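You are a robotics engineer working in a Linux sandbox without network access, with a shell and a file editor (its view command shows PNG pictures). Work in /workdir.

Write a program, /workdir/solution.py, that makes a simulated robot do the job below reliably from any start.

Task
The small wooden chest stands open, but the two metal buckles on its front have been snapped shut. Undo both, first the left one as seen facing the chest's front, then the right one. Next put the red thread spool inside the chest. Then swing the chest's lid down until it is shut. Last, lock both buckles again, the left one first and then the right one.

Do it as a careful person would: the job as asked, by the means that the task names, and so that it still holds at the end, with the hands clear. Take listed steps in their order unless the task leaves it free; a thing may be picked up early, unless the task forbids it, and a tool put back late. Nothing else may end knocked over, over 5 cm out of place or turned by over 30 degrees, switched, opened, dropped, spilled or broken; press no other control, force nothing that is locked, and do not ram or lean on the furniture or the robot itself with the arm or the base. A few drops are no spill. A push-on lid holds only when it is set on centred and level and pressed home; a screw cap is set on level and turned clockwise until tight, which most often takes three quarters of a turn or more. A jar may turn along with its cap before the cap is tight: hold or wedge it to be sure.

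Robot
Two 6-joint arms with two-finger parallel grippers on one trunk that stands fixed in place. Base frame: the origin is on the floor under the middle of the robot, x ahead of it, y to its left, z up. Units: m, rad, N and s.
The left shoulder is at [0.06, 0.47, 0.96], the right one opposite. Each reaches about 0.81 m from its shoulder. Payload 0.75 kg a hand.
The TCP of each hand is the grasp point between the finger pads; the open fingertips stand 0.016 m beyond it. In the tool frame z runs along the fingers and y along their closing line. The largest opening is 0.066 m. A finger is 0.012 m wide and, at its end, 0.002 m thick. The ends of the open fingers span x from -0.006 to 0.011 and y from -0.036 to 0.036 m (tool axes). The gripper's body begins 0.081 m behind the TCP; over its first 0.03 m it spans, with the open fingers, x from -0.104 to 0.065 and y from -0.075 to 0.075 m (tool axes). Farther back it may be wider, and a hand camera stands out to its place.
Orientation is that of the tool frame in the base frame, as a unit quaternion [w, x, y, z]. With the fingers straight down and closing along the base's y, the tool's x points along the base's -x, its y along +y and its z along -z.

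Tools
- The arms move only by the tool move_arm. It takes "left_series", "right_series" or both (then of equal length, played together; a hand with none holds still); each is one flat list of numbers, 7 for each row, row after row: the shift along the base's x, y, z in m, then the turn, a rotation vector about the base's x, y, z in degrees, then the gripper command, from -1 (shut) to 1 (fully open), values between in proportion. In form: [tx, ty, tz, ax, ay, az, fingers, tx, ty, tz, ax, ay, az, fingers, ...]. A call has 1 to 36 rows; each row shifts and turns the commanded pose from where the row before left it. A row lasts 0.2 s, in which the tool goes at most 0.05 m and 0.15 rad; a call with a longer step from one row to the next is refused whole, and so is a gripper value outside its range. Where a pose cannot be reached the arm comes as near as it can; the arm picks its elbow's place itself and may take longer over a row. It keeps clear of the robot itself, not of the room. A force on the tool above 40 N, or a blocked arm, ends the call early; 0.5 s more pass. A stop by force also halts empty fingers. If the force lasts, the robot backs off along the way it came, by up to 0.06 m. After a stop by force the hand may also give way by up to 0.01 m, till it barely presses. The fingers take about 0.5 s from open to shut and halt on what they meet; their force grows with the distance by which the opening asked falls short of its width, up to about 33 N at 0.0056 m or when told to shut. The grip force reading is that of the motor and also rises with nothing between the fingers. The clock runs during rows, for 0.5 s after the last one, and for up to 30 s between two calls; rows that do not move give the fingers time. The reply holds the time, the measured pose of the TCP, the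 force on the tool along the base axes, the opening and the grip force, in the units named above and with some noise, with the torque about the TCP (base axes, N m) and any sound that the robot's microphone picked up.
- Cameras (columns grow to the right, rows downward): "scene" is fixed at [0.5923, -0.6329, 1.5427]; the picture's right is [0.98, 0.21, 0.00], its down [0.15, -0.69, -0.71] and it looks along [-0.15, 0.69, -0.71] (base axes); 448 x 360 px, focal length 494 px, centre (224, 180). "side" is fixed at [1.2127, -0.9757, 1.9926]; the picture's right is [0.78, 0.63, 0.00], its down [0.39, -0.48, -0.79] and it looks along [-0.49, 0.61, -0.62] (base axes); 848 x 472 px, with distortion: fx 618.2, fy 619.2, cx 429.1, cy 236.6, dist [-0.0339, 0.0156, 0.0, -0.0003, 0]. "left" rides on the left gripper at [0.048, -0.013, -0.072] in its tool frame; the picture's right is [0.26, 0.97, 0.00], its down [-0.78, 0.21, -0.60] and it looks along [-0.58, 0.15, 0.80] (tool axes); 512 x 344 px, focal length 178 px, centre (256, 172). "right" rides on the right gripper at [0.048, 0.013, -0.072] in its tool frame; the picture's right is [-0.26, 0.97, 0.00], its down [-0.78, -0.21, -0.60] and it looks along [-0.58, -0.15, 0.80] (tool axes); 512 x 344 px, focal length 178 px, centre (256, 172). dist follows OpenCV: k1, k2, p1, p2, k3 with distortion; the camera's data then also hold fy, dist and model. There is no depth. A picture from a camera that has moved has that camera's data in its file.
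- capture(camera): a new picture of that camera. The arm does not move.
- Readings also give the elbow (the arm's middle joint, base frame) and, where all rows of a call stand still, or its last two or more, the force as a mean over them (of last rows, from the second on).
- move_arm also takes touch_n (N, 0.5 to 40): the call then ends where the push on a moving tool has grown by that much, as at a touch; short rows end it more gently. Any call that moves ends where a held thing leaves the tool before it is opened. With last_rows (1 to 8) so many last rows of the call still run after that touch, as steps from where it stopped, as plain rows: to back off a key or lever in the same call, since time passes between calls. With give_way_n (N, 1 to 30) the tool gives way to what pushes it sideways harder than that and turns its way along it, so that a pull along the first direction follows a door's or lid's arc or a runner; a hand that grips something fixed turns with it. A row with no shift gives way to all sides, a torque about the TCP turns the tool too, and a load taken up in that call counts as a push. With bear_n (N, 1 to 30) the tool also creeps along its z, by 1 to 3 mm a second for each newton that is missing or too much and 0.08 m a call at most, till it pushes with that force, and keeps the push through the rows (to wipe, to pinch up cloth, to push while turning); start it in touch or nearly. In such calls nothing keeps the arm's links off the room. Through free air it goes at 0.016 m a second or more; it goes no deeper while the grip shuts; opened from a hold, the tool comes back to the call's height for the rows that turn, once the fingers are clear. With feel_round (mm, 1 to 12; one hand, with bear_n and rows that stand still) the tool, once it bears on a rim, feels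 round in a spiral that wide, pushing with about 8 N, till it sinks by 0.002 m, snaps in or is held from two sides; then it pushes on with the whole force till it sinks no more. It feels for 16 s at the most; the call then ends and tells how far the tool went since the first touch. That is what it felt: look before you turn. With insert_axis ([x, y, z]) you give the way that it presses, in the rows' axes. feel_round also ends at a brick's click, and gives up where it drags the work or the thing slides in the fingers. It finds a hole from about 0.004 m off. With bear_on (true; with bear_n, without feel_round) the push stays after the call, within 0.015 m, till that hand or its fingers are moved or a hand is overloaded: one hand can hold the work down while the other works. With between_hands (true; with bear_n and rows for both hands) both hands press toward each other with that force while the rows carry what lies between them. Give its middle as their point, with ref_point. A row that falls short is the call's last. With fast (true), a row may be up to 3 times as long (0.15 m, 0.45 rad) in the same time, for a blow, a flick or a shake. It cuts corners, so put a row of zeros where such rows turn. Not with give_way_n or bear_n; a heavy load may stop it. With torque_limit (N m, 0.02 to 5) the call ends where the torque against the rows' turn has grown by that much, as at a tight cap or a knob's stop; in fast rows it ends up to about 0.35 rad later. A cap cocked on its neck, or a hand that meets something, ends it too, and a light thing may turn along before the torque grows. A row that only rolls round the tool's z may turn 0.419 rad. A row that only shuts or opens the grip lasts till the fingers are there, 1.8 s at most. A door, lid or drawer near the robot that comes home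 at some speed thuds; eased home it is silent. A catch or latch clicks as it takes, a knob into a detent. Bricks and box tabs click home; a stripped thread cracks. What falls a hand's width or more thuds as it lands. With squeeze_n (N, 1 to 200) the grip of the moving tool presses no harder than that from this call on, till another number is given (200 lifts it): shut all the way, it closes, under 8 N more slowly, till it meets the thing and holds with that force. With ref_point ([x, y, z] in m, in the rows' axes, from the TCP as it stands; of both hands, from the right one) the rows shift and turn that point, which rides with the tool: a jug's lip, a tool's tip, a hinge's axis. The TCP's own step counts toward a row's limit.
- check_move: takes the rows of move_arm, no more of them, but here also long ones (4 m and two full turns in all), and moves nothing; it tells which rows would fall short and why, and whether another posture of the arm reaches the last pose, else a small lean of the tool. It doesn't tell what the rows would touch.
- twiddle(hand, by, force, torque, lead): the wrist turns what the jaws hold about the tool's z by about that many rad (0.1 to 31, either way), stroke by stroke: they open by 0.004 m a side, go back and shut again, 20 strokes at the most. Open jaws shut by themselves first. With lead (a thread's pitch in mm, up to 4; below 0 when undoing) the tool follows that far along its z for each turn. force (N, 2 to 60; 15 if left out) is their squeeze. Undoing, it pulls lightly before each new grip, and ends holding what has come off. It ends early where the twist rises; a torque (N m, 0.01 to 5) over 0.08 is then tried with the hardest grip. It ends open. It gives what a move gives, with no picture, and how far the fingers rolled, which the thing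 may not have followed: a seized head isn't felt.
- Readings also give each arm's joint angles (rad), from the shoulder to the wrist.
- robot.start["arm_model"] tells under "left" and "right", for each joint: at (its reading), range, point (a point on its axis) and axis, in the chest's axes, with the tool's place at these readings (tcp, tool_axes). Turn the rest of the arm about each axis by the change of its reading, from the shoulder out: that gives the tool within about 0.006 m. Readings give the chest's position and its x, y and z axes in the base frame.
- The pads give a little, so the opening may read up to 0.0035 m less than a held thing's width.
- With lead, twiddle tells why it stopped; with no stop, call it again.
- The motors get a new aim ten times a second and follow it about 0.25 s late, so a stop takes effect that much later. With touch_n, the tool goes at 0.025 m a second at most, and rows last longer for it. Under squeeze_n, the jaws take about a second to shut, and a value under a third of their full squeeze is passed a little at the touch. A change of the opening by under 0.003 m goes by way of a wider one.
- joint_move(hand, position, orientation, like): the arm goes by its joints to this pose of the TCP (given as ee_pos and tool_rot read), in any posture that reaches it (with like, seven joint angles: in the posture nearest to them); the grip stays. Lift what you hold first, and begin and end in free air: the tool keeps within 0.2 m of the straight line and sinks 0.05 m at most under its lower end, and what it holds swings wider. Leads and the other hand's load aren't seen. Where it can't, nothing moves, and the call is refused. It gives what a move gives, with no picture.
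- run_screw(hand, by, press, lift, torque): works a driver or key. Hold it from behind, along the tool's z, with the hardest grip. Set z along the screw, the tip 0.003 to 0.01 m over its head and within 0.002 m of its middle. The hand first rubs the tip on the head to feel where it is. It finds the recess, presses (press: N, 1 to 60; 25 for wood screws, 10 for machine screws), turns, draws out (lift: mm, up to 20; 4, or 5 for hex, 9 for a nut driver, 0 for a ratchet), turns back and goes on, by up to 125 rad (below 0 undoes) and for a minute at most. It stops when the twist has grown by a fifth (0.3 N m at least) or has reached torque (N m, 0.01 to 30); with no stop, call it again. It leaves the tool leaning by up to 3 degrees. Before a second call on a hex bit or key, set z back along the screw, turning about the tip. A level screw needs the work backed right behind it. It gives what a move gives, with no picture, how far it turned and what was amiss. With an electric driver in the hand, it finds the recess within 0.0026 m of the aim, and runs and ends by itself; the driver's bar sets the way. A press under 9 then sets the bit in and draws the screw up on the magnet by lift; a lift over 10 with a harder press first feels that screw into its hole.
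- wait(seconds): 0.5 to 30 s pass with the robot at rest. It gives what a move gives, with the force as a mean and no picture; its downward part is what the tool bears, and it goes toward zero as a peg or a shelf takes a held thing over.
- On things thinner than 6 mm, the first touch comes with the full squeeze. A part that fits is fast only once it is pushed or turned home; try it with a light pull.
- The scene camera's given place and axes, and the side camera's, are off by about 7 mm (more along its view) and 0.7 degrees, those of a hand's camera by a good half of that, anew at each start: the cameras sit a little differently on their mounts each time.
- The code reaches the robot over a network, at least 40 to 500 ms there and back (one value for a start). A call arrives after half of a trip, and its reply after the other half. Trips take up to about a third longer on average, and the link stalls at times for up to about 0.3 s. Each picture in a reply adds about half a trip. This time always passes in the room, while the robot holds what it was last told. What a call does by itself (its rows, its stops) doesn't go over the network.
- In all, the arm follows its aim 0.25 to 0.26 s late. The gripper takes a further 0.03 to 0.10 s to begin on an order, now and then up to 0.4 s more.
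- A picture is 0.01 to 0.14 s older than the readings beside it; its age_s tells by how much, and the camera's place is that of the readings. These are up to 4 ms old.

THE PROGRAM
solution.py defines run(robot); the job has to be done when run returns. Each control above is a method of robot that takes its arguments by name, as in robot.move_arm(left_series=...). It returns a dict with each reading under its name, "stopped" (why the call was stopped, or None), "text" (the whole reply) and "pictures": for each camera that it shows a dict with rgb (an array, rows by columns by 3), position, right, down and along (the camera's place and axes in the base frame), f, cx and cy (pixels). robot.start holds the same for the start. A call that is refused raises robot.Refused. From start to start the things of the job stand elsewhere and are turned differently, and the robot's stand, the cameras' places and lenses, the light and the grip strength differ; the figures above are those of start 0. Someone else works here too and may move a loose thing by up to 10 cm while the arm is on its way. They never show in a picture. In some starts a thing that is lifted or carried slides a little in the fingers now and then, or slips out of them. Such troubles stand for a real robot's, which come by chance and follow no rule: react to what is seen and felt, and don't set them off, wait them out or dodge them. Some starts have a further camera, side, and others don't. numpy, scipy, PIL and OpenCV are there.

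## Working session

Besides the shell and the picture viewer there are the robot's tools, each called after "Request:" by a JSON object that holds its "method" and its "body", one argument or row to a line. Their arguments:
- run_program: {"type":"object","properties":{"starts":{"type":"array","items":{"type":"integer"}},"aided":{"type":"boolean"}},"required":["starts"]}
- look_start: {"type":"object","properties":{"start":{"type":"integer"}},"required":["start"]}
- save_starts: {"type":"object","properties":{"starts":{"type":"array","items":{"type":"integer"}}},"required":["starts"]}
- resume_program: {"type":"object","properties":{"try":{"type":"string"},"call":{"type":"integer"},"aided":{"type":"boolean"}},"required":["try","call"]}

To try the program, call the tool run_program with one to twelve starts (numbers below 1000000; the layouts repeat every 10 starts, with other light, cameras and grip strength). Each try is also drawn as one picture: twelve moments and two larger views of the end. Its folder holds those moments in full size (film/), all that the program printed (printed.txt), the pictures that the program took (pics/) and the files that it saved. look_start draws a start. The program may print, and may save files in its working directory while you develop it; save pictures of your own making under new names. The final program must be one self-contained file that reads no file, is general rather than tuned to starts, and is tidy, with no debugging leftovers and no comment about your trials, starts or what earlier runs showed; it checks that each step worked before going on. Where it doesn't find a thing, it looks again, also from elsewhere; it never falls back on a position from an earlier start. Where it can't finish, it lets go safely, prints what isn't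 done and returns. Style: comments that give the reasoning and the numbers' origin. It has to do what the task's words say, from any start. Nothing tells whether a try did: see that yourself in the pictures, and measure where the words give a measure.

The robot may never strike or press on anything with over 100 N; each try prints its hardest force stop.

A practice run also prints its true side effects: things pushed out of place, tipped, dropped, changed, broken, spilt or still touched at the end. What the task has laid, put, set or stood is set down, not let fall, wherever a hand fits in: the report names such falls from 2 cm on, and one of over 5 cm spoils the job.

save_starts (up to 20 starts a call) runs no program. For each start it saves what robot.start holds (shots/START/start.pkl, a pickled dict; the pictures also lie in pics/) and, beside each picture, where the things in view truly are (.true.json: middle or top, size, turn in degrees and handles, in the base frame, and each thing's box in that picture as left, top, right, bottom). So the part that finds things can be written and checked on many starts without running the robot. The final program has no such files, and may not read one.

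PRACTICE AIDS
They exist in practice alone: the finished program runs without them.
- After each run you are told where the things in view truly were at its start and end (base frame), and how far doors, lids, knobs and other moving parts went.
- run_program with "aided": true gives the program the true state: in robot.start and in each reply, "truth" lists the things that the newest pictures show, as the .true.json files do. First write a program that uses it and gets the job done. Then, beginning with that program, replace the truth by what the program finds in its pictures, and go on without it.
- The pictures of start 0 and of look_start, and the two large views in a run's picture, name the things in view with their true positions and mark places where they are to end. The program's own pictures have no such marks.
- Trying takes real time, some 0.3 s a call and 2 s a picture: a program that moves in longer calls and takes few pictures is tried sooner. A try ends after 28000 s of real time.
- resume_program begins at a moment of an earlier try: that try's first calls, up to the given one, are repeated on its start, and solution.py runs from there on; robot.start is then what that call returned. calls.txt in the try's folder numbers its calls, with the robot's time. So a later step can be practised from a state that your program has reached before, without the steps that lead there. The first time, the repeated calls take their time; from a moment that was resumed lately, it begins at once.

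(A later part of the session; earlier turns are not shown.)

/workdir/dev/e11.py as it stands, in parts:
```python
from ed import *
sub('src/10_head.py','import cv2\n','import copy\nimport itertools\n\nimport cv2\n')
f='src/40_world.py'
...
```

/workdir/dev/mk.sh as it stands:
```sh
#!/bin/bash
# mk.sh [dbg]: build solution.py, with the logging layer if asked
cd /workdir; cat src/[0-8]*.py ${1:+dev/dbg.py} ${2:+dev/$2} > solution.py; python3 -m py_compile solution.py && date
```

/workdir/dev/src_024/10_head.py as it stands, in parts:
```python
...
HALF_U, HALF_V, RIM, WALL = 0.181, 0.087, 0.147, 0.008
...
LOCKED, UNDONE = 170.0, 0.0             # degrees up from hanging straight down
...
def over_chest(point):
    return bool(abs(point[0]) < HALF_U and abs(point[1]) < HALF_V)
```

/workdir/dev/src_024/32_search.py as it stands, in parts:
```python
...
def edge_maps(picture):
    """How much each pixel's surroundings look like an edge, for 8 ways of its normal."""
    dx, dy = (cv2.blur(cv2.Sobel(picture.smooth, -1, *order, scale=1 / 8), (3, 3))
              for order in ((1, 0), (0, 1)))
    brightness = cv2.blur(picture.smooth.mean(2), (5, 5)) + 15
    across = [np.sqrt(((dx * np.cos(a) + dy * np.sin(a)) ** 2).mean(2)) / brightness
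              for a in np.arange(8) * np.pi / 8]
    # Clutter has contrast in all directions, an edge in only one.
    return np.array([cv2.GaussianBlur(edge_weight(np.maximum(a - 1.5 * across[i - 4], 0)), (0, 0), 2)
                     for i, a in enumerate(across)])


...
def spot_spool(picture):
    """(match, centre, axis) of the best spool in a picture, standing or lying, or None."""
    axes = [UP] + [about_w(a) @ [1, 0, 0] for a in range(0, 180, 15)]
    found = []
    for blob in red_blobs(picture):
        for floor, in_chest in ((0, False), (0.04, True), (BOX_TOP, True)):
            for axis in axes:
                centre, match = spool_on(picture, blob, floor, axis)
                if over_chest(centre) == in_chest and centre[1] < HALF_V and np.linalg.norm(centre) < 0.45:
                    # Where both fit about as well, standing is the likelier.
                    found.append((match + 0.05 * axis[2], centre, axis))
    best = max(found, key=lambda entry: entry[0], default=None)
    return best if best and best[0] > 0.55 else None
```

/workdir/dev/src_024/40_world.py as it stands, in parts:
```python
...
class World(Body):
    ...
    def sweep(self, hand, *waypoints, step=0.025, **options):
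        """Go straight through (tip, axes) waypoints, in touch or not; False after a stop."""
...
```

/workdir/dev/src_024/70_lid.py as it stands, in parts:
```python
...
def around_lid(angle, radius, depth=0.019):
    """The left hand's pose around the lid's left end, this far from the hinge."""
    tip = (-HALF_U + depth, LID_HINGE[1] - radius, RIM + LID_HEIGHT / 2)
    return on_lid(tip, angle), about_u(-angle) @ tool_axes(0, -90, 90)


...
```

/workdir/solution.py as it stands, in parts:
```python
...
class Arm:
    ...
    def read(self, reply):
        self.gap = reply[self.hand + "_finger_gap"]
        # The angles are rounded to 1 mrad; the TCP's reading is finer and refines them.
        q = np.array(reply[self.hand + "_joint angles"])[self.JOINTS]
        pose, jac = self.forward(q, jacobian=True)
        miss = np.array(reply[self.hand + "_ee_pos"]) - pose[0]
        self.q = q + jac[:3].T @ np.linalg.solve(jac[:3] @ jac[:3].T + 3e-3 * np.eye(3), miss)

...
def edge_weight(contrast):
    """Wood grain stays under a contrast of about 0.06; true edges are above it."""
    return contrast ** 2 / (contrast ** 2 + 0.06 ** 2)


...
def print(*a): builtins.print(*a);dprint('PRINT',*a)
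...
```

```bash
cd /workdir && cat src/40_world.py src/50_buckles.py
```

```text
# ---------------------------------------------------------------- where things are

class World(Body):
    """Kalman filter for the chest's pose and for the errors of arms and cameras."""

    CHEST = slice(0, 4)     # x, y, z and yaw in the base frame
    PART = {"right": slice(4, 10), "left": slice(10, 16),       # true minus read joint angles
            "scene": slice(16, 22), "side": slice(22, 28)}      # true minus given camera pose
    # Right fits find 0.65 to 0.9 of the edges; wrong ones mostly under 0.55.
    GOOD_FIT, SURE_FIT = 0.6, 0.73

    def __init__(self, robot):
        super().__init__(robot)
        self.fixed_cameras = [name for name in ("scene", "side") if name in robot.start["pictures"]]
        self.lid = LID_OPEN     # None while its angle isn't known
        self.held = None        # the spool's centre and axis, in tool axes from the fingertips
        self.spool_from = None  # where its foot stood when it was picked up
        self.spool_over_chest = False       # whether that is where it last left the fingers
        self.state = np.zeros(28)
        # The task's figures: tools are 2 to 6 degrees off, fixed cameras 7 mm and 0.7 degrees.
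        joints, camera = [0.015, 0.02, 0.02, 0.03, 0.04, 0.03], [0.008] * 3 + [0.01] * 3
        self.spread = np.diag([0, 0, 0.008, 0] + joints * 2 + camera * 2) ** 2
        self.mounts, self.finger_pictures, self.last_look, self.calibrated = {}, {}, {}, set()
        for hand, arm in self.arms.items():
            picture = Picture(robot.start["pictures"][hand])
            position, axes = arm.forward(arm.q)
            self.mounts[hand] = axes.T @ (picture.given[0] - position), axes.T @ picture.given[1]
            self.finger_pictures[hand] = [picture]
            self.last_look[hand] = arm.q
        self.given_mounts = dict(self.mounts)

    def tool(self, hand, state=None):
        """True pose of a hand's TCP in the chest frame."""
        state = self.state if state is None else state
        arm = self.arms[hand]
        return in_frame(arm.forward(arm.q + state[self.PART[hand]]), state[self.CHEST])

    def tip(self, hand):
        """True place of a hand's fingertips, and the tool's axes, in the chest frame."""
        position, axes = self.tool(hand)
        return position + axes @ TIP, axes

    def camera(self, name, picture, state=None):
        """True pose of a camera in the chest frame."""
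        state = self.state if state is None else state
        if name not in self.arms:
            return in_frame(shifted(picture.given, state[self.PART[name]]), state[self.CHEST])
        position, axes = self.tool(name, state)
        return position + axes @ self.mounts[name][0], axes @ self.mounts[name][1]

    def calibrate(self, hand):
        """Find where the camera sits on its hand, from how it sees the open fingers.

        In the mean of several pictures the fingers stay sharp and the rest fades.
        """
        pictures, fits = self.finger_pictures[hand], []
        mean = copy.copy(pictures[0])
        mean.smooth = np.mean([picture.smooth for picture in pictures], axis=0)
        # The given place can be over 10 mm off, enough to take one edge of a finger for
        # another, so the fit is begun from all around it.
        for offset in itertools.product((-0.008, 0, 0.008), repeat=3):
            start = shifted(self.given_mounts[hand], np.r_[offset, 0, 0, 0])
            delta, _, found = fit_pose(mean, finger_shape(MAX_GAP), start, np.eye(6) * 0.004 ** 2)
            fits.append((found, shifted(start, delta)))
        found, mount = max(fits, key=lambda fit: fit[0])
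        if found > 0.68:        # right fits find over 0.73 of the edges, wrong ones about 0.6
            self.mounts[hand] = mount
            if len(pictures) >= 4:      # more would change it by 0.1 mm
                self.calibrated.add(hand)

    def capture(self, name):
        picture = Picture(self.call("capture", camera=name)["pictures"][name])
        if name in self.arms:
            arm, part = self.arms[name], self.PART[name]
            if arm.gap > MAX_GAP - 0.001 and name not in self.calibrated:
                self.finger_pictures[name].append(picture)
                self.calibrate(name)
            cover_fingers(picture, self.mounts[name], arm.gap)
            # Play and sag make the joints' errors drift by some mrad as the arm moves.
            drift = 0.0015 + 0.012 * np.minimum(np.abs(arm.q - self.last_look[name]), 0.6)
            self.spread[part, part] += np.diag(drift ** 2)
            self.last_look[name] = arm.q
        picture.pose = self.camera(name, picture)
        return picture

    def doubt(self, distance):
        """The covariance that allows for the chest having been pushed about this far."""
        return self.spread + np.diag(np.r_[distance, distance, 0, 4 * distance, np.zeros(24)]) ** 2

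    def lids(self):
        """The lid's angles to fit with. An open lid can be left out; a shut one hides the rim."""
        return (None, 0.0) if self.lid is None else (self.lid,)

    def fit(self, name, picture, state, spread):
        """Fit the chest in a picture: the share of edges found, the new state and covariance."""
        pose = self.camera(name, picture, state)
        jac = np.zeros((6, len(state)))
        for i in np.r_[self.CHEST, self.PART[name]]:
            nudged = state + 1e-5 * np.eye(len(state))[i]
            jac[:, i] = pose_change(pose, self.camera(name, picture, nudged)) / 1e-5
        before = jac @ spread @ jac.T + np.diag([2e-4] * 3 + [1e-3] * 3) ** 2
        fits = [fit_pose(picture, chest_shape(lid), pose, before) for lid in self.lids()]
        delta, after, found = max(fits, key=lambda fit: fit[2])
        gain = spread @ jac.T @ np.linalg.inv(before)
        return found, state + gain @ delta, spread - gain @ (before - after) @ gain.T

    def accept(self, name, picture, fit):
        # A shut chest lacks the rim's bright edges, and seen from above it fits 0.06 worse.
        picture.fits = fit[0] > self.GOOD_FIT - 0.06 * (self.lid == 0)
        if picture.fits:
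            self.state, self.spread = fit[1:]
        picture.pose = self.camera(name, picture)
        return picture

    def look(self, name):
        """Take a picture and learn from it, if the chest fits in it."""
        picture = self.capture(name)
        fit = self.fit(name, picture, self.state, self.spread)
        if name == "right" and fit[0] < self.SURE_FIT:
            # Only this camera sees enough of the chest from close by to tell a small push.
            # More freedom always fits a little better, so the gain has to be clear.
            pushed = self.fit(name, picture, self.state, self.doubt(0.012))
            fit = pushed if pushed[0] > fit[0] + 0.15 else fit
        return self.accept(name, picture, fit)

    def locate(self, hand):
        """A look that has to succeed, as the next move depends on it."""
        picture = self.look(hand)
        if not picture.fits:
            raise Failed(f"the {hand} hand's camera doesn't show the chest where it was")
        return picture

    def search(self, name):
        """Look for the chest anywhere in a camera's picture; True if it is found."""
        picture = self.capture(name)
        fits = [self.fit(name, picture, np.r_[frame, self.state[4:]], self.doubt(0.015))
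                for lid in self.lids() for frame in chest_candidates(picture, lid)]
        return self.accept(name, picture, max(fits, key=lambda fit: fit[0])).fits

    def posture(self, hand, tip, axes, near=None):
        """The joint readings at which the fingertips are at tip, in the chest frame."""
        arm, error = self.arms[hand], self.state[self.PART[hand]]
        near = arm.q if near is None else near
        frame = turn([0, 0, self.state[3]])
        pose = self.state[:3] + frame @ (tip - axes @ TIP), frame @ axes
        return arm.inverse(pose, near + error) - error

    def postures(self, hand, poses):
        """Postures for a row of (tip, axes) poses, each close to the one before."""
        postures = [self.arms[hand].q]
        for pose in poses:
            postures.append(self.posture(hand, *pose, near=postures[-1]))
        return postures[1:]

    def miss(self, hand, tip):
        return np.linalg.norm(self.tip(hand)[0] - tip)

    def sweep(self, hand, *waypoints, step=0.025, **options):
        """Go straight through (tip, axes) waypoints, in touch or not; False after a stop."""
        start, poses = self.tip(hand), []
        for tip, axes in waypoints:
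            change = pose_change(start, (np.array(tip), axes))
            count = int(max(np.linalg.norm(change[:3]) / step, np.linalg.norm(change[3:]) / 0.1)) + 1
            poses += [shifted(start, change * (i + 1) / count) for i in range(count)]
            start = poses[-1]
        return self.follow({hand: self.postures(hand, poses)}, **options)

    def move(self, hand, *waypoints, **options):
        """Go through free air, where friction alone leaves the hand 15 mm off at the most."""
        if not self.sweep(hand, *waypoints, **options) or self.miss(hand, waypoints[-1][0]) > 0.025:
            raise Failed(f"the {hand} hand was held up on its way")

    def settle(self, hand):
        """Rows are relative, so what a stop left unknown of the command is set anew."""
        arm = self.arms[hand]
        if not arm.command_known:
            self.jump(hand, arm.goal - arm.lag)

    def reach(self, hand, pose, step=0.01):
        """Close in slowly on a pose through free air; returns the miss that is left."""
        for _ in range(3):
            self.move(hand, pose, step=step)
            self.arms[hand].learn_friction()
            # The arm scatters by 2 mm around its aim, so less can't be made up for.
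            if self.miss(hand, pose[0]) < 0.0025:
                break
        return self.miss(hand, pose[0])

    def part_with_spool(self):
        self.held, self.spool_over_chest = None, over_chest(self.tip("right")[0])

    def holds_spool(self):
        """Fingers that have lost the spool shut to well under its 25 mm."""
        if self.held is not None and self.arms["right"].gap < 0.015:
            print("The spool has slipped out of the fingers.")
            self.part_with_spool()
        return self.held is not None


def overview(u, v=-0.19, w=0.23):
    """A pose from which the right hand's camera looks down on the table and the chest.

    Its steep dip also keeps the wrist bent, so the hand can travel freely along u.
    """
    return np.array([u, v, w]), tool_axes(62)


def left_overview(u):
    """A pose from which the left hand's camera looks along the chest and into it."""
    return np.array([u, 0, 0.30]), tool_axes(60, -90)


# ---------------------------------------------------------------- the buckles

# The camera hangs under the fingers and the housing stands over them. Dipped by 48
# degrees, the one clears the spool and the other the rim. With the lid shut the
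# spool is gone, and at 37 degrees the housing keeps clear of the lid.
BUCKLE_PITCH = {UNDONE: 48, LOCKED: 37}
MOST_STROKES = 8        # two will do unless the wires slip


def buckle_angle(world, side):
    """A buckle's angle, from two heights: from one, two angles can look alike."""
    axes = tool_axes(48)        # steep enough to have the chest's lower edge in view
    angles, scores = np.arange(-2.0, 175), 0
    world.aim_fingers("right", MAX_GAP)
    for height in (0.13, 0.075):
        world.move("right", ((BUCKLE_U[side], -0.138, height), axes), squeeze_n=FULL_SQUEEZE)
        world.settle("right")
        scores = scores + bar_scores(world.locate("right"), side, angles)
    if scores.max() > 0.3:      # in both pictures together the bar scores 1, leather under 0.2
        return angles[scores.argmax()]
    if world.lid == 0:          # only a hanging loop can hide behind the strap's tip
        return UNDONE
    raise Failed(f"the {side} buckle can't be made out")


def arc(side, start, end, offset, axes):
    """Poses that keep this offset from a loop's bar, every 12 degrees (4 mm) of its way."""
    angles = np.linspace(start, end, int(abs(end - start) / 12) + 2)
    return [(on_buckle(side, angle) + offset, axes) for angle in angles]


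def line_up(world, pose, gap):
    """Stop 15 mm in front of a pose for a last look, then close in; True if that was near enough."""
    world.aim_fingers("right", 0.05)
    world.move("right", (pose[0] + [0, -0.015, 0.005], pose[1]))
    world.locate("right")
    if gap < 0.05:
        world.grip("right", gap)
    return world.reach("right", pose, step=0.004) < 0.005       # half a fingertip's width


def pull_loop(world, side, start, end, axes, deeper):
    """Pinch a loop that lies flat by its two side wires, and swing it.

    Returns True where the fingers fell short: they shut in front of the wires.
    """
    if start < end:     # hanging: the fingertips reach 4.5 mm past its bar
        offset = axes @ [0.001, 0, 0.0045]
    else:               # upright: their upper corners take the wires, 4 mm below the bar
        offset = axes @ [0.0015, 0, 0.003] + [0, 0.0015, -0.004]
    first, *rest = arc(side, start, end, offset + [0, deeper, 0], axes)
    if not line_up(world, first, 0.05):
        return False
    # A harder grip doesn't let the wires turn in the pads, and shoves the light chest.
    gap = world.grip("right", 0, squeeze_n=4)
    if abs(gap - LOOP_WIDTH) < 0.005:
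        world.sweep("right", *rest)
    world.grip("right", 0.05)
    return gap < LOOP_WIDTH - 0.005


def push_loop(world, side, start, end, axes, deeper):
    """Push a loop that stands out by its bar, with the fingertips 13 mm apart."""
    # Down it goes under the fingers' ends; up on their upper edges, 5 mm from the ends.
    offset = axes @ ([0, 0, -0.002] if end < start else [0.0084, 0, 0.005]) + [0, deeper, 0]
    # The stroke begins 20 degrees (7 mm) short of the bar.
    first, *rest = arc(side, start + 20 * np.sign(start - end), end, offset, axes)
    if line_up(world, first, 0.013):
        world.sweep("right", *rest)


def flatten_strap(world, side, axes):
    """Press a strap to the front: with it 10 degrees out, the loop swings up behind it."""
    # Its face is at v = -0.093, and the fingers' upper corners lead their middle by 3 mm.
    flat, before = [(np.array([BUCKLE_U[side], v, 0.085]), axes) for v in (-0.096, -0.112)]
    line_up(world, before, 0.008)
    world.sweep("right", flat, step=0.005)
    world.sweep("right", before)


def swing_buckle(world, side, goal):
    """Bring a buckle to LOCKED or UNDONE, looking at it before and after each stroke."""
    axes = tool_axes(BUCKLE_PITCH[goal])
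    world.move("right", overview(BUCKLE_U[side]))
    world.locate("right")
    clicks, place, pushes, deeper = world.clicks, world.state[:2], 0, 0.0
    for stroke in itertools.count():
        angle = buckle_angle(world, side)
        # The angle is seen only to within 12 degrees, so the catch's click has to confirm
        # a lock, and then outweighs the picture. Where it goes unheard, a second push does.
        clicked = goal == LOCKED and world.clicks > clicks
        if abs(angle - goal) <= (20 if clicked else 12) and (goal == UNDONE or clicked or pushes > 1):
            world.move("right", overview(BUCKLE_U[side]))
            return
        # Strokes that shove the chest along instead are given up early.
        if stroke == MOST_STROKES or np.linalg.norm(world.state[:2] - place) > 0.012:
            raise Failed(f"the {side} buckle doesn't go all the way")
        if goal == LOCKED and angle < 45:       # the loop has yet to pass the strap's tip
            flatten_strap(world, side, axes)
        # A pull takes the loop out to where the fingers can get behind its bar and push.
        if angle > 135 if goal == UNDONE else angle < 95:
            if pull_loop(world, side, angle, 100 if goal == UNDONE else 118, axes, deeper):
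                deeper = min(deeper + 0.0015, 0.006)    # in steps of half a wire
        else:
            push_loop(world, side, angle, 6 if goal == UNDONE else 172, axes, deeper)
            pushes += 1
        world.spread = world.doubt(0.001)
        world.sweep("right", (world.tip("right")[0] + [0, -0.02, 0.005], axes))
```

```bash
cd /workdir && cat src/60_spool.py src/70_lid.py src/80_job.py
```

```text
# ---------------------------------------------------------------- the spool

# The spool stays upright if the hand keeps its dip. At 37 degrees the arm reaches the
# box without being stretched, and the front rim fits in behind the fingers by 10 mm.
SPOOL_PITCH = 37
SPOOL_PLACE = np.array([0.085, -0.029, BOX_TOP])
CARRY_HEIGHT = RIM + 0.02       # of the spool's foot
# The open hand's outermost points, in tool axes from the fingertips: tips, rail, housing.
HAND_OUTLINE = np.array([(x, side * y, z) for side in (-1, 1) for x, y, z in
                         ((-0.005, 0.037, 0.001), (0, 0.075, -0.097), (-0.07, 0.02, -0.097),
                          (-0.09, 0.02, -0.097), (-0.107, 0.02, -0.097))])


def spool_views(world):
    """Pictures that may show the spool: along the table first, then down into the chest."""
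    for place in ((0,), (-0.13,), (0.13,), (-0.08, -0.11, 0.25)):
        world.move("right", overview(*place))
        world.settle("right")
        for name in ["right"] + world.fixed_cameras:
            yield world.look(name)
    world.move("right", overview(0))
    world.jump("left", world.posture("left", *left_overview(-0.2)))
    picture = world.look("left")
    park(world, "left")
    yield picture


def find_spool(world):
    """Centre and axis of the spool, or None."""
    sightings = []
    for seen in filter(None, map(spot_spool, spool_views(world))):
        sightings.append(seen)
        if seen[0] > 0.75:      # a spool in full view matches by 0.8 or more
            break
    return max(sightings, key=lambda seen: seen[0])[1:] if sightings else None


def spool_grip(world, centre, axis):
    """The hand's pose for the spool: its upper part, 8 mm in from the fingers' ends."""
    if axis[2]:
        pitch, above, square, swings = SPOOL_PITCH, 0.012, 0, range(10, 61, 10)
    else:
        # Lying, it is taken across or end to end, and more steeply to keep off the table.
        pitch, above, swings = 52, 0.005, (10, 20)
        square = (np.degrees(np.arctan2(axis[1], axis[0])) + 45) % 90 - 45
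    best, best_merit = None, 0.0
    for yaw in [square] + [square + side * swing for swing in swings for side in (-1, 1)]:
        axes = tool_axes(pitch, yaw)
        tip = centre + above * UP + 0.008 * axes[:, 2]
        try:
            lift = world.postures("right", [(tip + h * UP, axes)
                                            for h in np.linspace(0.18, 0, 7)])
        except OutOfReach:
            continue
        # With its wrist straight the arm can't follow a line, so a bend of 0.25 rad is
        # sought, and 6 mm between the hand and the chest with the handles on its ends.
        room = (np.abs(tip + HAND_OUTLINE @ axes.T) - [HALF_U + 0.015, HALF_V, RIM]).max(1).min()
        merit = min(1.0, np.abs(lift)[:, 4].min() / 0.25, (room + 0.004) / 0.01)
        if merit > best_merit:
            best, best_merit = (tip, axes), merit
    if best is None:
        raise OutOfReach("the right hand can't get at the spool")
    return best


def approach_spool(world, centre, axis):
    """Get the open fingers around the spool, wherever it has gone; returns its centre and axis."""
    world.aim_fingers("right", MAX_GAP)
    for _ in range(4):
        world.move("right", overview(0), squeeze_n=FULL_SQUEEZE)
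        tip, axes = spool_grip(world, centre, axis)
        before = tip - 0.055 * axes[:, 2]
        # From above, so that the hand passes over the chest's corners and the spool itself.
        above = np.r_[before[:2], RIM + 0.025]
        world.move("right", (above, axes), (before, axes))
        seen = spot_spool(world.look("right"))
        if not seen:
            world.move("right", (above, axes), overview(0))
            raise Failed("the spool isn't where it was seen")
        shift, alike = seen[1] - centre, abs(seen[2] @ axis)
        centre, axis = seen[1:]
        # Within 12 mm and 20 degrees, the same grip still fits between the open fingers.
        if np.linalg.norm(shift) < 0.012 and alike > np.cos(np.radians(20)):
            world.reach("right", (tip + shift, axes))
            return centre, axis
        world.move("right", (above, axes))      # back the same way, so that the wrist unwinds
    raise Failed("the spool doesn't stand still")


def pick_spool(world, centre, axis):
    """Grip the spool, and note how it sits in the fingers."""
    centre, axis = approach_spool(world, centre, axis)
    # Across, the spool is 25 mm wide; end to end, 43.
    if not 0.018 < world.grip("right", 0) < 0.048:
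        raise Failed("the fingers missed the spool")
    tip, axes = world.tip("right")
    centre_held, axis_held = np.array([centre - tip, axis]) @ axes
    # The fingers centre the spool between them, and square it to their pads.
    axis_held = [0, 1, 0] if world.arms["right"].gap > 0.036 else unit(axis_held * [1, 0, 1])
    world.held = np.array([centre_held * [1, 0, 1], axis_held])
    world.spool_from = centre * [1, 1, 0]


def spool_in_hand(world):
    """See how far the spool has slid down between the pads."""
    picture = world.look("right")
    tip, axes = world.tip("right")
    centre, axis = world.held @ axes.T
    red = np.any([np.zeros_like(picture.covered), *red_blobs(picture)], axis=0)
    match, slide = max((overlap(thread_mask(picture, tip + centre - slide * UP, axis), red), slide)
                       for slide in np.arange(0, 0.02, 0.001))
    if match > 0.5:
        world.held[0] -= slide * UP @ axes


def holding_over(world, foot, axes):
    """The hand's pose that has the lowest point of the held spool at foot."""
    centre, axis = world.held @ axes.T
    height = SPOOL_HALF * abs(axis[2]) + SPOOL_RADIUS * np.hypot(*axis[:2])
    return foot + height * UP - centre, axes


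def set_spool_down(world, foot):
    """Carry the spool over the rim to where its foot is to stand, and let go there."""
    tip, picked = world.tip("right")
    axes = tool_axes(SPOOL_PITCH)
    high = holding_over(world, np.r_[foot[:2], CARRY_HEIGHT], axes)
    world.move("right", (np.r_[tip[:2], high[0][2]], picked))
    world.settle("right")
    world.move("right", high)
    spool_in_hand(world)
    # Lower than 24 mm over the box, the fingers' roots would come down on the rim.
    place = np.maximum(holding_over(world, foot, axes)[0], [-1, -1, foot[2] + 0.024])
    world.move("right", (place + 0.012 * UP, axes), step=0.01)
    if not world.holds_spool():
        raise Failed("the spool doesn't stay in the fingers")
    world.sweep("right", (place - 0.001 * UP, axes), step=0.004)
    world.grip("right", 0.06)
    world.part_with_spool()
    world.move("right", (place - 0.03 * axes[:, 2] + 0.03 * UP, axes), step=0.012)


def stow_spool(world):
    """Stand the spool on the box inside the chest, and see that it is there."""
    for _ in range(3):
        if world.holds_spool():
            set_spool_down(world, SPOOL_PLACE)
        seen = find_spool(world)
        if seen is None and world.spool_over_chest:
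            print("The spool left the fingers over the chest, whose walls hide it now.")
            return
        if seen is None:
            raise Failed("the spool isn't to be seen")
        if over_chest(seen[0]):
            return
        pick_spool(world, *seen)
    raise Failed("the spool doesn't stay in the chest")


# ---------------------------------------------------------------- the lid

# Two stiff straps hang from the lid's front corners. Left to themselves they land on
# the side walls and prop the lid at 32 degrees, or on the buckles' pads at 16. So
# the left hand tips the lid only to 44. From there the right hand lowers it by the
# right strap, while the left hand holds the left strap away from the front.
STRAP_PIVOT = np.array([0.0, -0.0908, 0.146])       # on the shut lid
STRAP_SKEW = 0.19       # the right strap's hinge is askew: it swings this much along u
STRAP_HOLD = 0.06       # from the pivot to where the right hand pinches
PROPPED, HANDOVER = 32.0, 44.0


def lid_angle(world):
    """The lid's angle. One view alone can take the lid's top edge for its lower one."""
    world.move("right", ((0.10, -0.22, 0.22), tool_axes(42)))
    world.settle("right")
    world.lid = None
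    angles = np.arange(0, LID_OPEN + 1)
    scores = sum(lid_scores(world.look(name), angles) for name in ("right", "scene"))
    angle = angles[scores.argmax()]
    # It is seen to within 3 degrees; past its balance at 74 it rests on its stop.
    world.lid = 0.0 if angle <= 3 else LID_OPEN if angle > 85 else angle
    return world.lid


def around_lid(angle, radius, depth=0.019):
    """The left hand's pose around the lid's left end, this far from the hinge."""
    tip = (-HALF_U + depth, LID_HINGE[1] - radius, RIM + LID_HEIGHT / 2)
    return on_lid(tip, angle), about_u(-angle) @ tool_axes(0, -90, 90)


def take_lid(world):
    """Put the left fingers loosely around the lid's end; returns how far from the hinge."""
    lid = world.lid
    # At 65 mm they stay below the strap. A low lid leaves the 34 mm that the lower
    # finger needs only farther out.
    radius = max(0.065, 0.034 / np.sin(np.radians(lid)))
    if radius > 0.15:
        raise Failed("the lid stands ajar")
    world.jump("left", world.posture("left", *left_overview(-0.3)))
    world.locate("left")
    tip, axes = around_lid(lid, radius)
    beside = np.array([-0.26, min(0.04, tip[1]), 0.24])
    world.jump("left", world.posture("left", beside, axes, near=ELBOW_BENT))
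    world.move("left", around_lid(lid, radius, depth=-0.027))
    world.look("left")
    if world.reach("left", (tip, axes)) > 0.01:
        raise Failed("the left hand doesn't get to the lid")
    world.grip("left", LID_HEIGHT + 0.007)
    return radius


def swing_lid(world, end, radius):
    """Take the left hand round the hinge to this angle, with the lid between its fingers."""
    world.lid = None
    start = np.degrees(turn_between(world.tip("left")[1], around_lid(0, radius)[1])[0])
    if not world.sweep("left", *[around_lid(angle, radius) for angle in np.linspace(start, end, 9)]):
        raise Failed("the lid doesn't swing")


def on_right_strap(lid, swing, pitch, depth=0.010):
    """The right hand's pose on its strap, which is swung outwards by swing degrees."""
    bend = np.radians(lid - swing)
    along = np.array([STRAP_SKEW * np.sin(bend), np.sin(bend), -np.cos(bend)])
    axes = tool_axes(pitch)
    point = on_lid(STRAP_PIVOT + [BUCKLE_U["right"], 0, 0] + STRAP_HOLD * along, lid)
    return point + depth * axes[:, 2], axes


def behind_left_strap(lid, ahead=0.028, below=0.045, u=-0.166):
    """The left fingertips' pose behind their strap, but never close to the front wall."""
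    _, v, w = on_lid(STRAP_PIVOT, lid)
    return np.array([u, max(v - ahead, -0.106), max(w - below, 0.125)]), tool_axes(20, -90)


def take_right_strap(world, lid):
    """Pinch the right strap by its edges and swing it out past the rim; True if it is held."""
    hanging = -5
    world.aim_fingers("right", 0.05)
    before = on_right_strap(lid, hanging, 30, depth=-0.04)
    world.move("right", before, squeeze_n=FULL_SQUEEZE)
    world.look("right")
    world.reach("right", on_right_strap(lid, hanging, 30))
    # The strap is 26 mm wide, and a light pinch lets it turn in the pads.
    if 0.02 < world.grip("right", 0, squeeze_n=8) < 0.031:
        poses = [on_right_strap(lid, hanging + (35 - hanging) * t, 30 + 12 * t)
                 for t in np.linspace(0, 1, 7)[1:]]
        if world.sweep("right", *poses) and world.arms["right"].gap > 0.018:
            return True
    world.grip("right", 0.05)
    world.sweep("right", before)
    return False


def hand_over(world, radius):
    """Tip the lid with the left hand, and take its weight with the right one."""
    # In the loose grip, the lid hangs about 9 mm lower than the hand. So close to the
    # hinge each millimetre makes a degree, and the lead is set right by what is seen.
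    lead = np.degrees(0.009 / radius)
    try:
        swing_lid(world, HANDOVER + lead, radius)
        for _ in range(5):
            lid = lid_angle(world)
            if lid in (0, LID_OPEN):
                raise Failed("the lid hasn't followed the left hand")
            if not PROPPED + 4 < lid < HANDOVER + 10:
                lead = np.clip(lead + HANDOVER - lid, -4, 26)
                swing_lid(world, HANDOVER + lead, radius)
            elif take_right_strap(world, lid):
                return
        raise Failed("the right strap can't be gripped")
    except Failed:
        # Let go from higher up, the lid would slam shut with its straps folded in.
        swing_lid(world, PROPPED - 4 + lead, radius)
        raise


def take_left_strap(world, lid):
    """Let go of the lid, and sweep the left strap outwards from behind with shut fingers."""
    world.grip("left", 0.05)
    tip, axes = world.tip("left")
    world.move("left", (tip - [0.04, 0, 0], axes))
    world.aim_fingers("left", 0)
    world.move("left", behind_left_strap(lid, -0.03, 0.07, u=-0.21))
    world.move("left", behind_left_strap(lid, -0.03, 0.07), step=0.012)
    world.sweep("left", behind_left_strap(lid), step=0.012)


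def lower_lid(world, lid):
    """Ease the lid shut by its right strap, with the left one held out till it passes its pad."""
    world.lid = None
    # The strap slides a little in the pinch, so the lid can be home from 10 degrees on.
    for start, end, step in ((lid, 28, 2), (28, 14, 2), (14, 7, 0.5)):
        angles = np.linspace(start, end, int((start - end) / step) + 2)[1:]
        right = [on_right_strap(angle, min(35, 20 + angle / 2), 42) for angle in angles]
        left = [behind_left_strap(angle) for angle in angles]
        went = world.follow({"right": world.postures("right", right),
                             "left": world.postures("left", left)})
        if not went or world.miss("right", right[-1][0]) > 0.02:
            raise Failed("the lid is caught on its way down")
    world.sweep("left", behind_left_strap(7, u=-0.215), step=0.012)
    world.sweep("right", on_right_strap(0, 20, 42), step=0.0006)


def shut_lid(world):
    """Shut the lid, be it wide open or propped on a strap, and see that it is shut."""
    if lid_angle(world) == 0:
        print("The lid came down unguided, so its straps may be caught inside.")
        return
    hand_over(world, take_lid(world))
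    take_left_strap(world, world.lid)
    lower_lid(world, world.lid)
    clear_hands(world)
    world.spread = world.doubt(0.003)
    if lid_angle(world) > 0:
        raise Failed("the lid stands ajar")


# ---------------------------------------------------------------- the job

ATTEMPTS = 5
# High in front of the trunk: each hand by its shoulder, or where it has the table in view.
HOME = {"left": (0.28, 0.45, 1.17), "right": (0.28, -0.45, 1.17)}
LOOKOUT = (0.26, -0.13, 1.18)


def park(world, hand, position=None):
    """Take a hand to a place in the base frame, fingers down."""
    pose = np.array(position or HOME[hand]), np.diag([-1.0, 1, -1])
    world.jump(hand, world.arms[hand].inverse(pose, HOME_POSTURE))


def withdraw(world, hand):
    """Draw a hand back along its fingers and up over the rim. Only the spool stays held."""
    arm = world.arms[hand]
    keeps_grip = hand == "right" and world.holds_spool()
    if arm.grip == -1 and arm.gap > 0.01 and not keeps_grip:
        world.grip(hand, 0.05)
    tip, axes = world.tip(hand)
    back = tip - 0.04 * axes[:, 2]
    world.sweep(hand, (back, axes))
    if not keeps_grip:
        world.aim_fingers(hand, MAX_GAP)
    world.sweep(hand, (np.r_[back[:2], max(back[2], 0.22)], axes), squeeze_n=FULL_SQUEEZE)


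def clear_hands(world):
    for hand in ("right", "left"):
        if world.tip(hand)[0][2] < 0.3:     # higher up, it is in free air already
            withdraw(world, hand)
    park(world, "left")


def check_chest(world):
    """Look from close by, in the arm's plain posture; True if the chest is where it should be."""
    world.jump("right", world.posture("right", *overview(-0.05), near=HOME_POSTURE))
    return world.look("right").fits


def find_chest(world):
    """Search each camera's picture for the chest, and check a find from close by."""
    for name in (world.fixed_cameras + ["right"]) * 2:
        if name == "right":
            park(world, "right", LOOKOUT)
        if world.search(name) and check_chest(world):
            return
        park(world, "right")        # it may have been in the way
    raise Failed("the chest isn't to be seen")


def persist(world, step, *arguments):
    """Run a step. Where it fails, clear the hands, make sure of the chest and begin it anew."""
    for attempt in range(1, ATTEMPTS + 1):
        try:
            if attempt > 1:
                clear_hands(world)
                world.spread = world.doubt(0.003)
                if not check_chest(world):
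                    find_chest(world)
            return step(world, *arguments)
        except Failed:
            if attempt == ATTEMPTS:
                raise


STEPS = {"undo the left buckle": (swing_buckle, "left", UNDONE),
         "undo the right buckle": (swing_buckle, "right", UNDONE),
         "put the spool in the chest": (stow_spool,),
         "shut the lid": (shut_lid,),
         "lock the left buckle": (swing_buckle, "left", LOCKED),
         "lock the right buckle": (swing_buckle, "right", LOCKED)}


def run(robot):
    world, to_do = World(robot), list(STEPS)
    try:
        park(world, "left")
        find_chest(world)
        while to_do:
            persist(world, *STEPS[to_do[0]])
            to_do.pop(0)
    except Failed as failure:
        print(f"Stopped: {failure}.")
    try:
        if world.holds_spool():
            set_spool_down(world, world.spool_from)
        clear_hands(world)
    except Failed as failure:
        to_do.append(f"take the hands away ({failure})")
    print("Not done: " + ", ".join(to_do) + "." if to_do else "The job is done.")
```

```bash
cd /workdir && bash dev/mk.sh && awk 'length>100 {print FILENAME": "FNR": "length}' src/*.py; python3 -m pyflakes solution.py 2>&1 | head; python3 - <<'E'
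import ast,re,collections
src=open('/workdir/solution.py').read()
t=ast.parse(src)
names=collections.Counter()
for n in ast.walk(t):
    if isinstance(n,ast.Name) and isinstance(n.ctx,ast.Load): names[n.id]+=1
    if isinstance(n,ast.Attribute) and isinstance(n.ctx,ast.Load): names[n.attr]+=1
for n in ast.walk(t):
    if isinstance(n,(ast.FunctionDef,ast.ClassDef)) and not names[n.name]: print('unused def',n.name)
    if isinstance(n,ast.Name) and isinstance(n.ctx,ast.Store) and not names[n.id]: print('unused var',n.id,n.lineno)
    if isinstance(n,ast.Attribute) and isinstance(n.ctx,ast.Store) and not names[n.attr]: print('unused attr',n.attr,n.lineno)
for f in ast.walk(t):
    if isinstance(f,ast.FunctionDef):
        used={n.id for n in ast.walk(f) if isinstance(n,ast.Name) and isinstance(n.ctx,ast.Load)}
        for a in f.args.args:
            if a.arg not in used and a.arg!='self': print('unused arg',f.name,a.arg)
        for n in ast.walk(f):
            if isinstance(n,ast.Name) and isinstance(n.ctx,ast.Store) and n.id not in used and n.id!='_': print('unused local',f.name,n.id)
print(re.findall(r'(?i).*(truth|open\(|trial|start \d|debug|import os).*',src))
E
grep -n "start" solution.py | grep "#" ; wc -l solution.py
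```

```text
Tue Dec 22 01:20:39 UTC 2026
src/32_search.py: 17: 101
src/32_search.py: 145: 107
src/40_world.py: 163: 101
src/50_buckles.py: 33: 101
src/50_buckles.py: 92: 102
src/70_lid.py: 57: 101
python3.13: No module named pyflakes
unused var _ 639
unused var _ 1052
unused var _ 1128
unused var _ 143
unused var _ 493
unused var _ 550
unused var _ 598
unused var _ 598
unused var _ 842
unused var _ 1214
unused var _ 1244
unused var _ 724
[]
40:# Postures to start the search for joint angles from.
920:    if start < end:     # hanging: the fingertips reach 4.5 mm past its bar
1392 solution.py
```

```bash
cd /workdir && python3 - <<'E'
def sub(path, a, b):
    s=open(path).read()
    assert s.count(a)==1,(path,a,s.count(a))
    open(path,'w').write(s.replace(a,b))
sub('src/32_search.py','''    return np.array([cv2.GaussianBlur(edge_weight(np.maximum(a - 1.5 * across[i - 4], 0)), (0, 0), 2)
                     for i, a in enumerate(across)])
''','''    pure = [np.maximum(a - 1.5 * across[i - 4], 0) for i, a in enumerate(across)]
    return np.array([cv2.GaussianBlur(edge_weight(contrast), (0, 0), 2) for contrast in pure])
''')
sub('src/32_search.py','''                if over_chest(centre) == in_chest and centre[1] < HALF_V and np.linalg.norm(centre) < 0.45:
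''','''                in_reach = centre[1] < HALF_V and np.linalg.norm(centre) < 0.45
                if in_reach and over_chest(centre) == in_chest:
''')
sub('src/40_world.py','''            count = int(max(np.linalg.norm(change[:3]) / step, np.linalg.norm(change[3:]) / 0.1)) + 1
''','''            count = int(max(np.linalg.norm(change.reshape(2, 3), axis=1) / [step, 0.1])) + 1
''')
sub('src/50_buckles.py','''    """Stop 15 mm in front of a pose for a last look, then close in; True if that was near enough."""
''','''    """Stop 15 mm before a pose for a last look, then close in; True if that was near enough."""
''')
sub('src/50_buckles.py','''        if abs(angle - goal) <= (20 if clicked else 12) and (goal == UNDONE or clicked or pushes > 1):
''','''        confirmed = goal == UNDONE or clicked or pushes > 1
        if confirmed and abs(angle - goal) <= (20 if clicked else 12):
''')
sub('src/70_lid.py','''    if not world.sweep("left", *[around_lid(angle, radius) for angle in np.linspace(start, end, 9)]):
''','''    poses = [around_lid(angle, radius) for angle in np.linspace(start, end, 9)]
    if not world.sweep("left", *poses):
''')
sub('src/10_head.py','# Postures to start the search for joint angles from.','# Postures from which the search for joint angles begins.')
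E
bash dev/mk.sh; awk 'length>100 {print FILENAME": "FNR": "length}' src/*.py; tail -5 solution.py; rm -rf dev/src_026; cp -r src dev/src_026; md5sum solution.py
```

```text
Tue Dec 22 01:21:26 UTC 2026
            set_spool_down(world, world.spool_from)
        clear_hands(world)
    except Failed as failure:
        to_do.append(f"take the hands away ({failure})")
    print("Not done: " + ", ".join(to_do) + "." if to_do else "The job is done.")
bd4bb19d79cf8ecc6c9e030aa1e45dd4  solution.py
```

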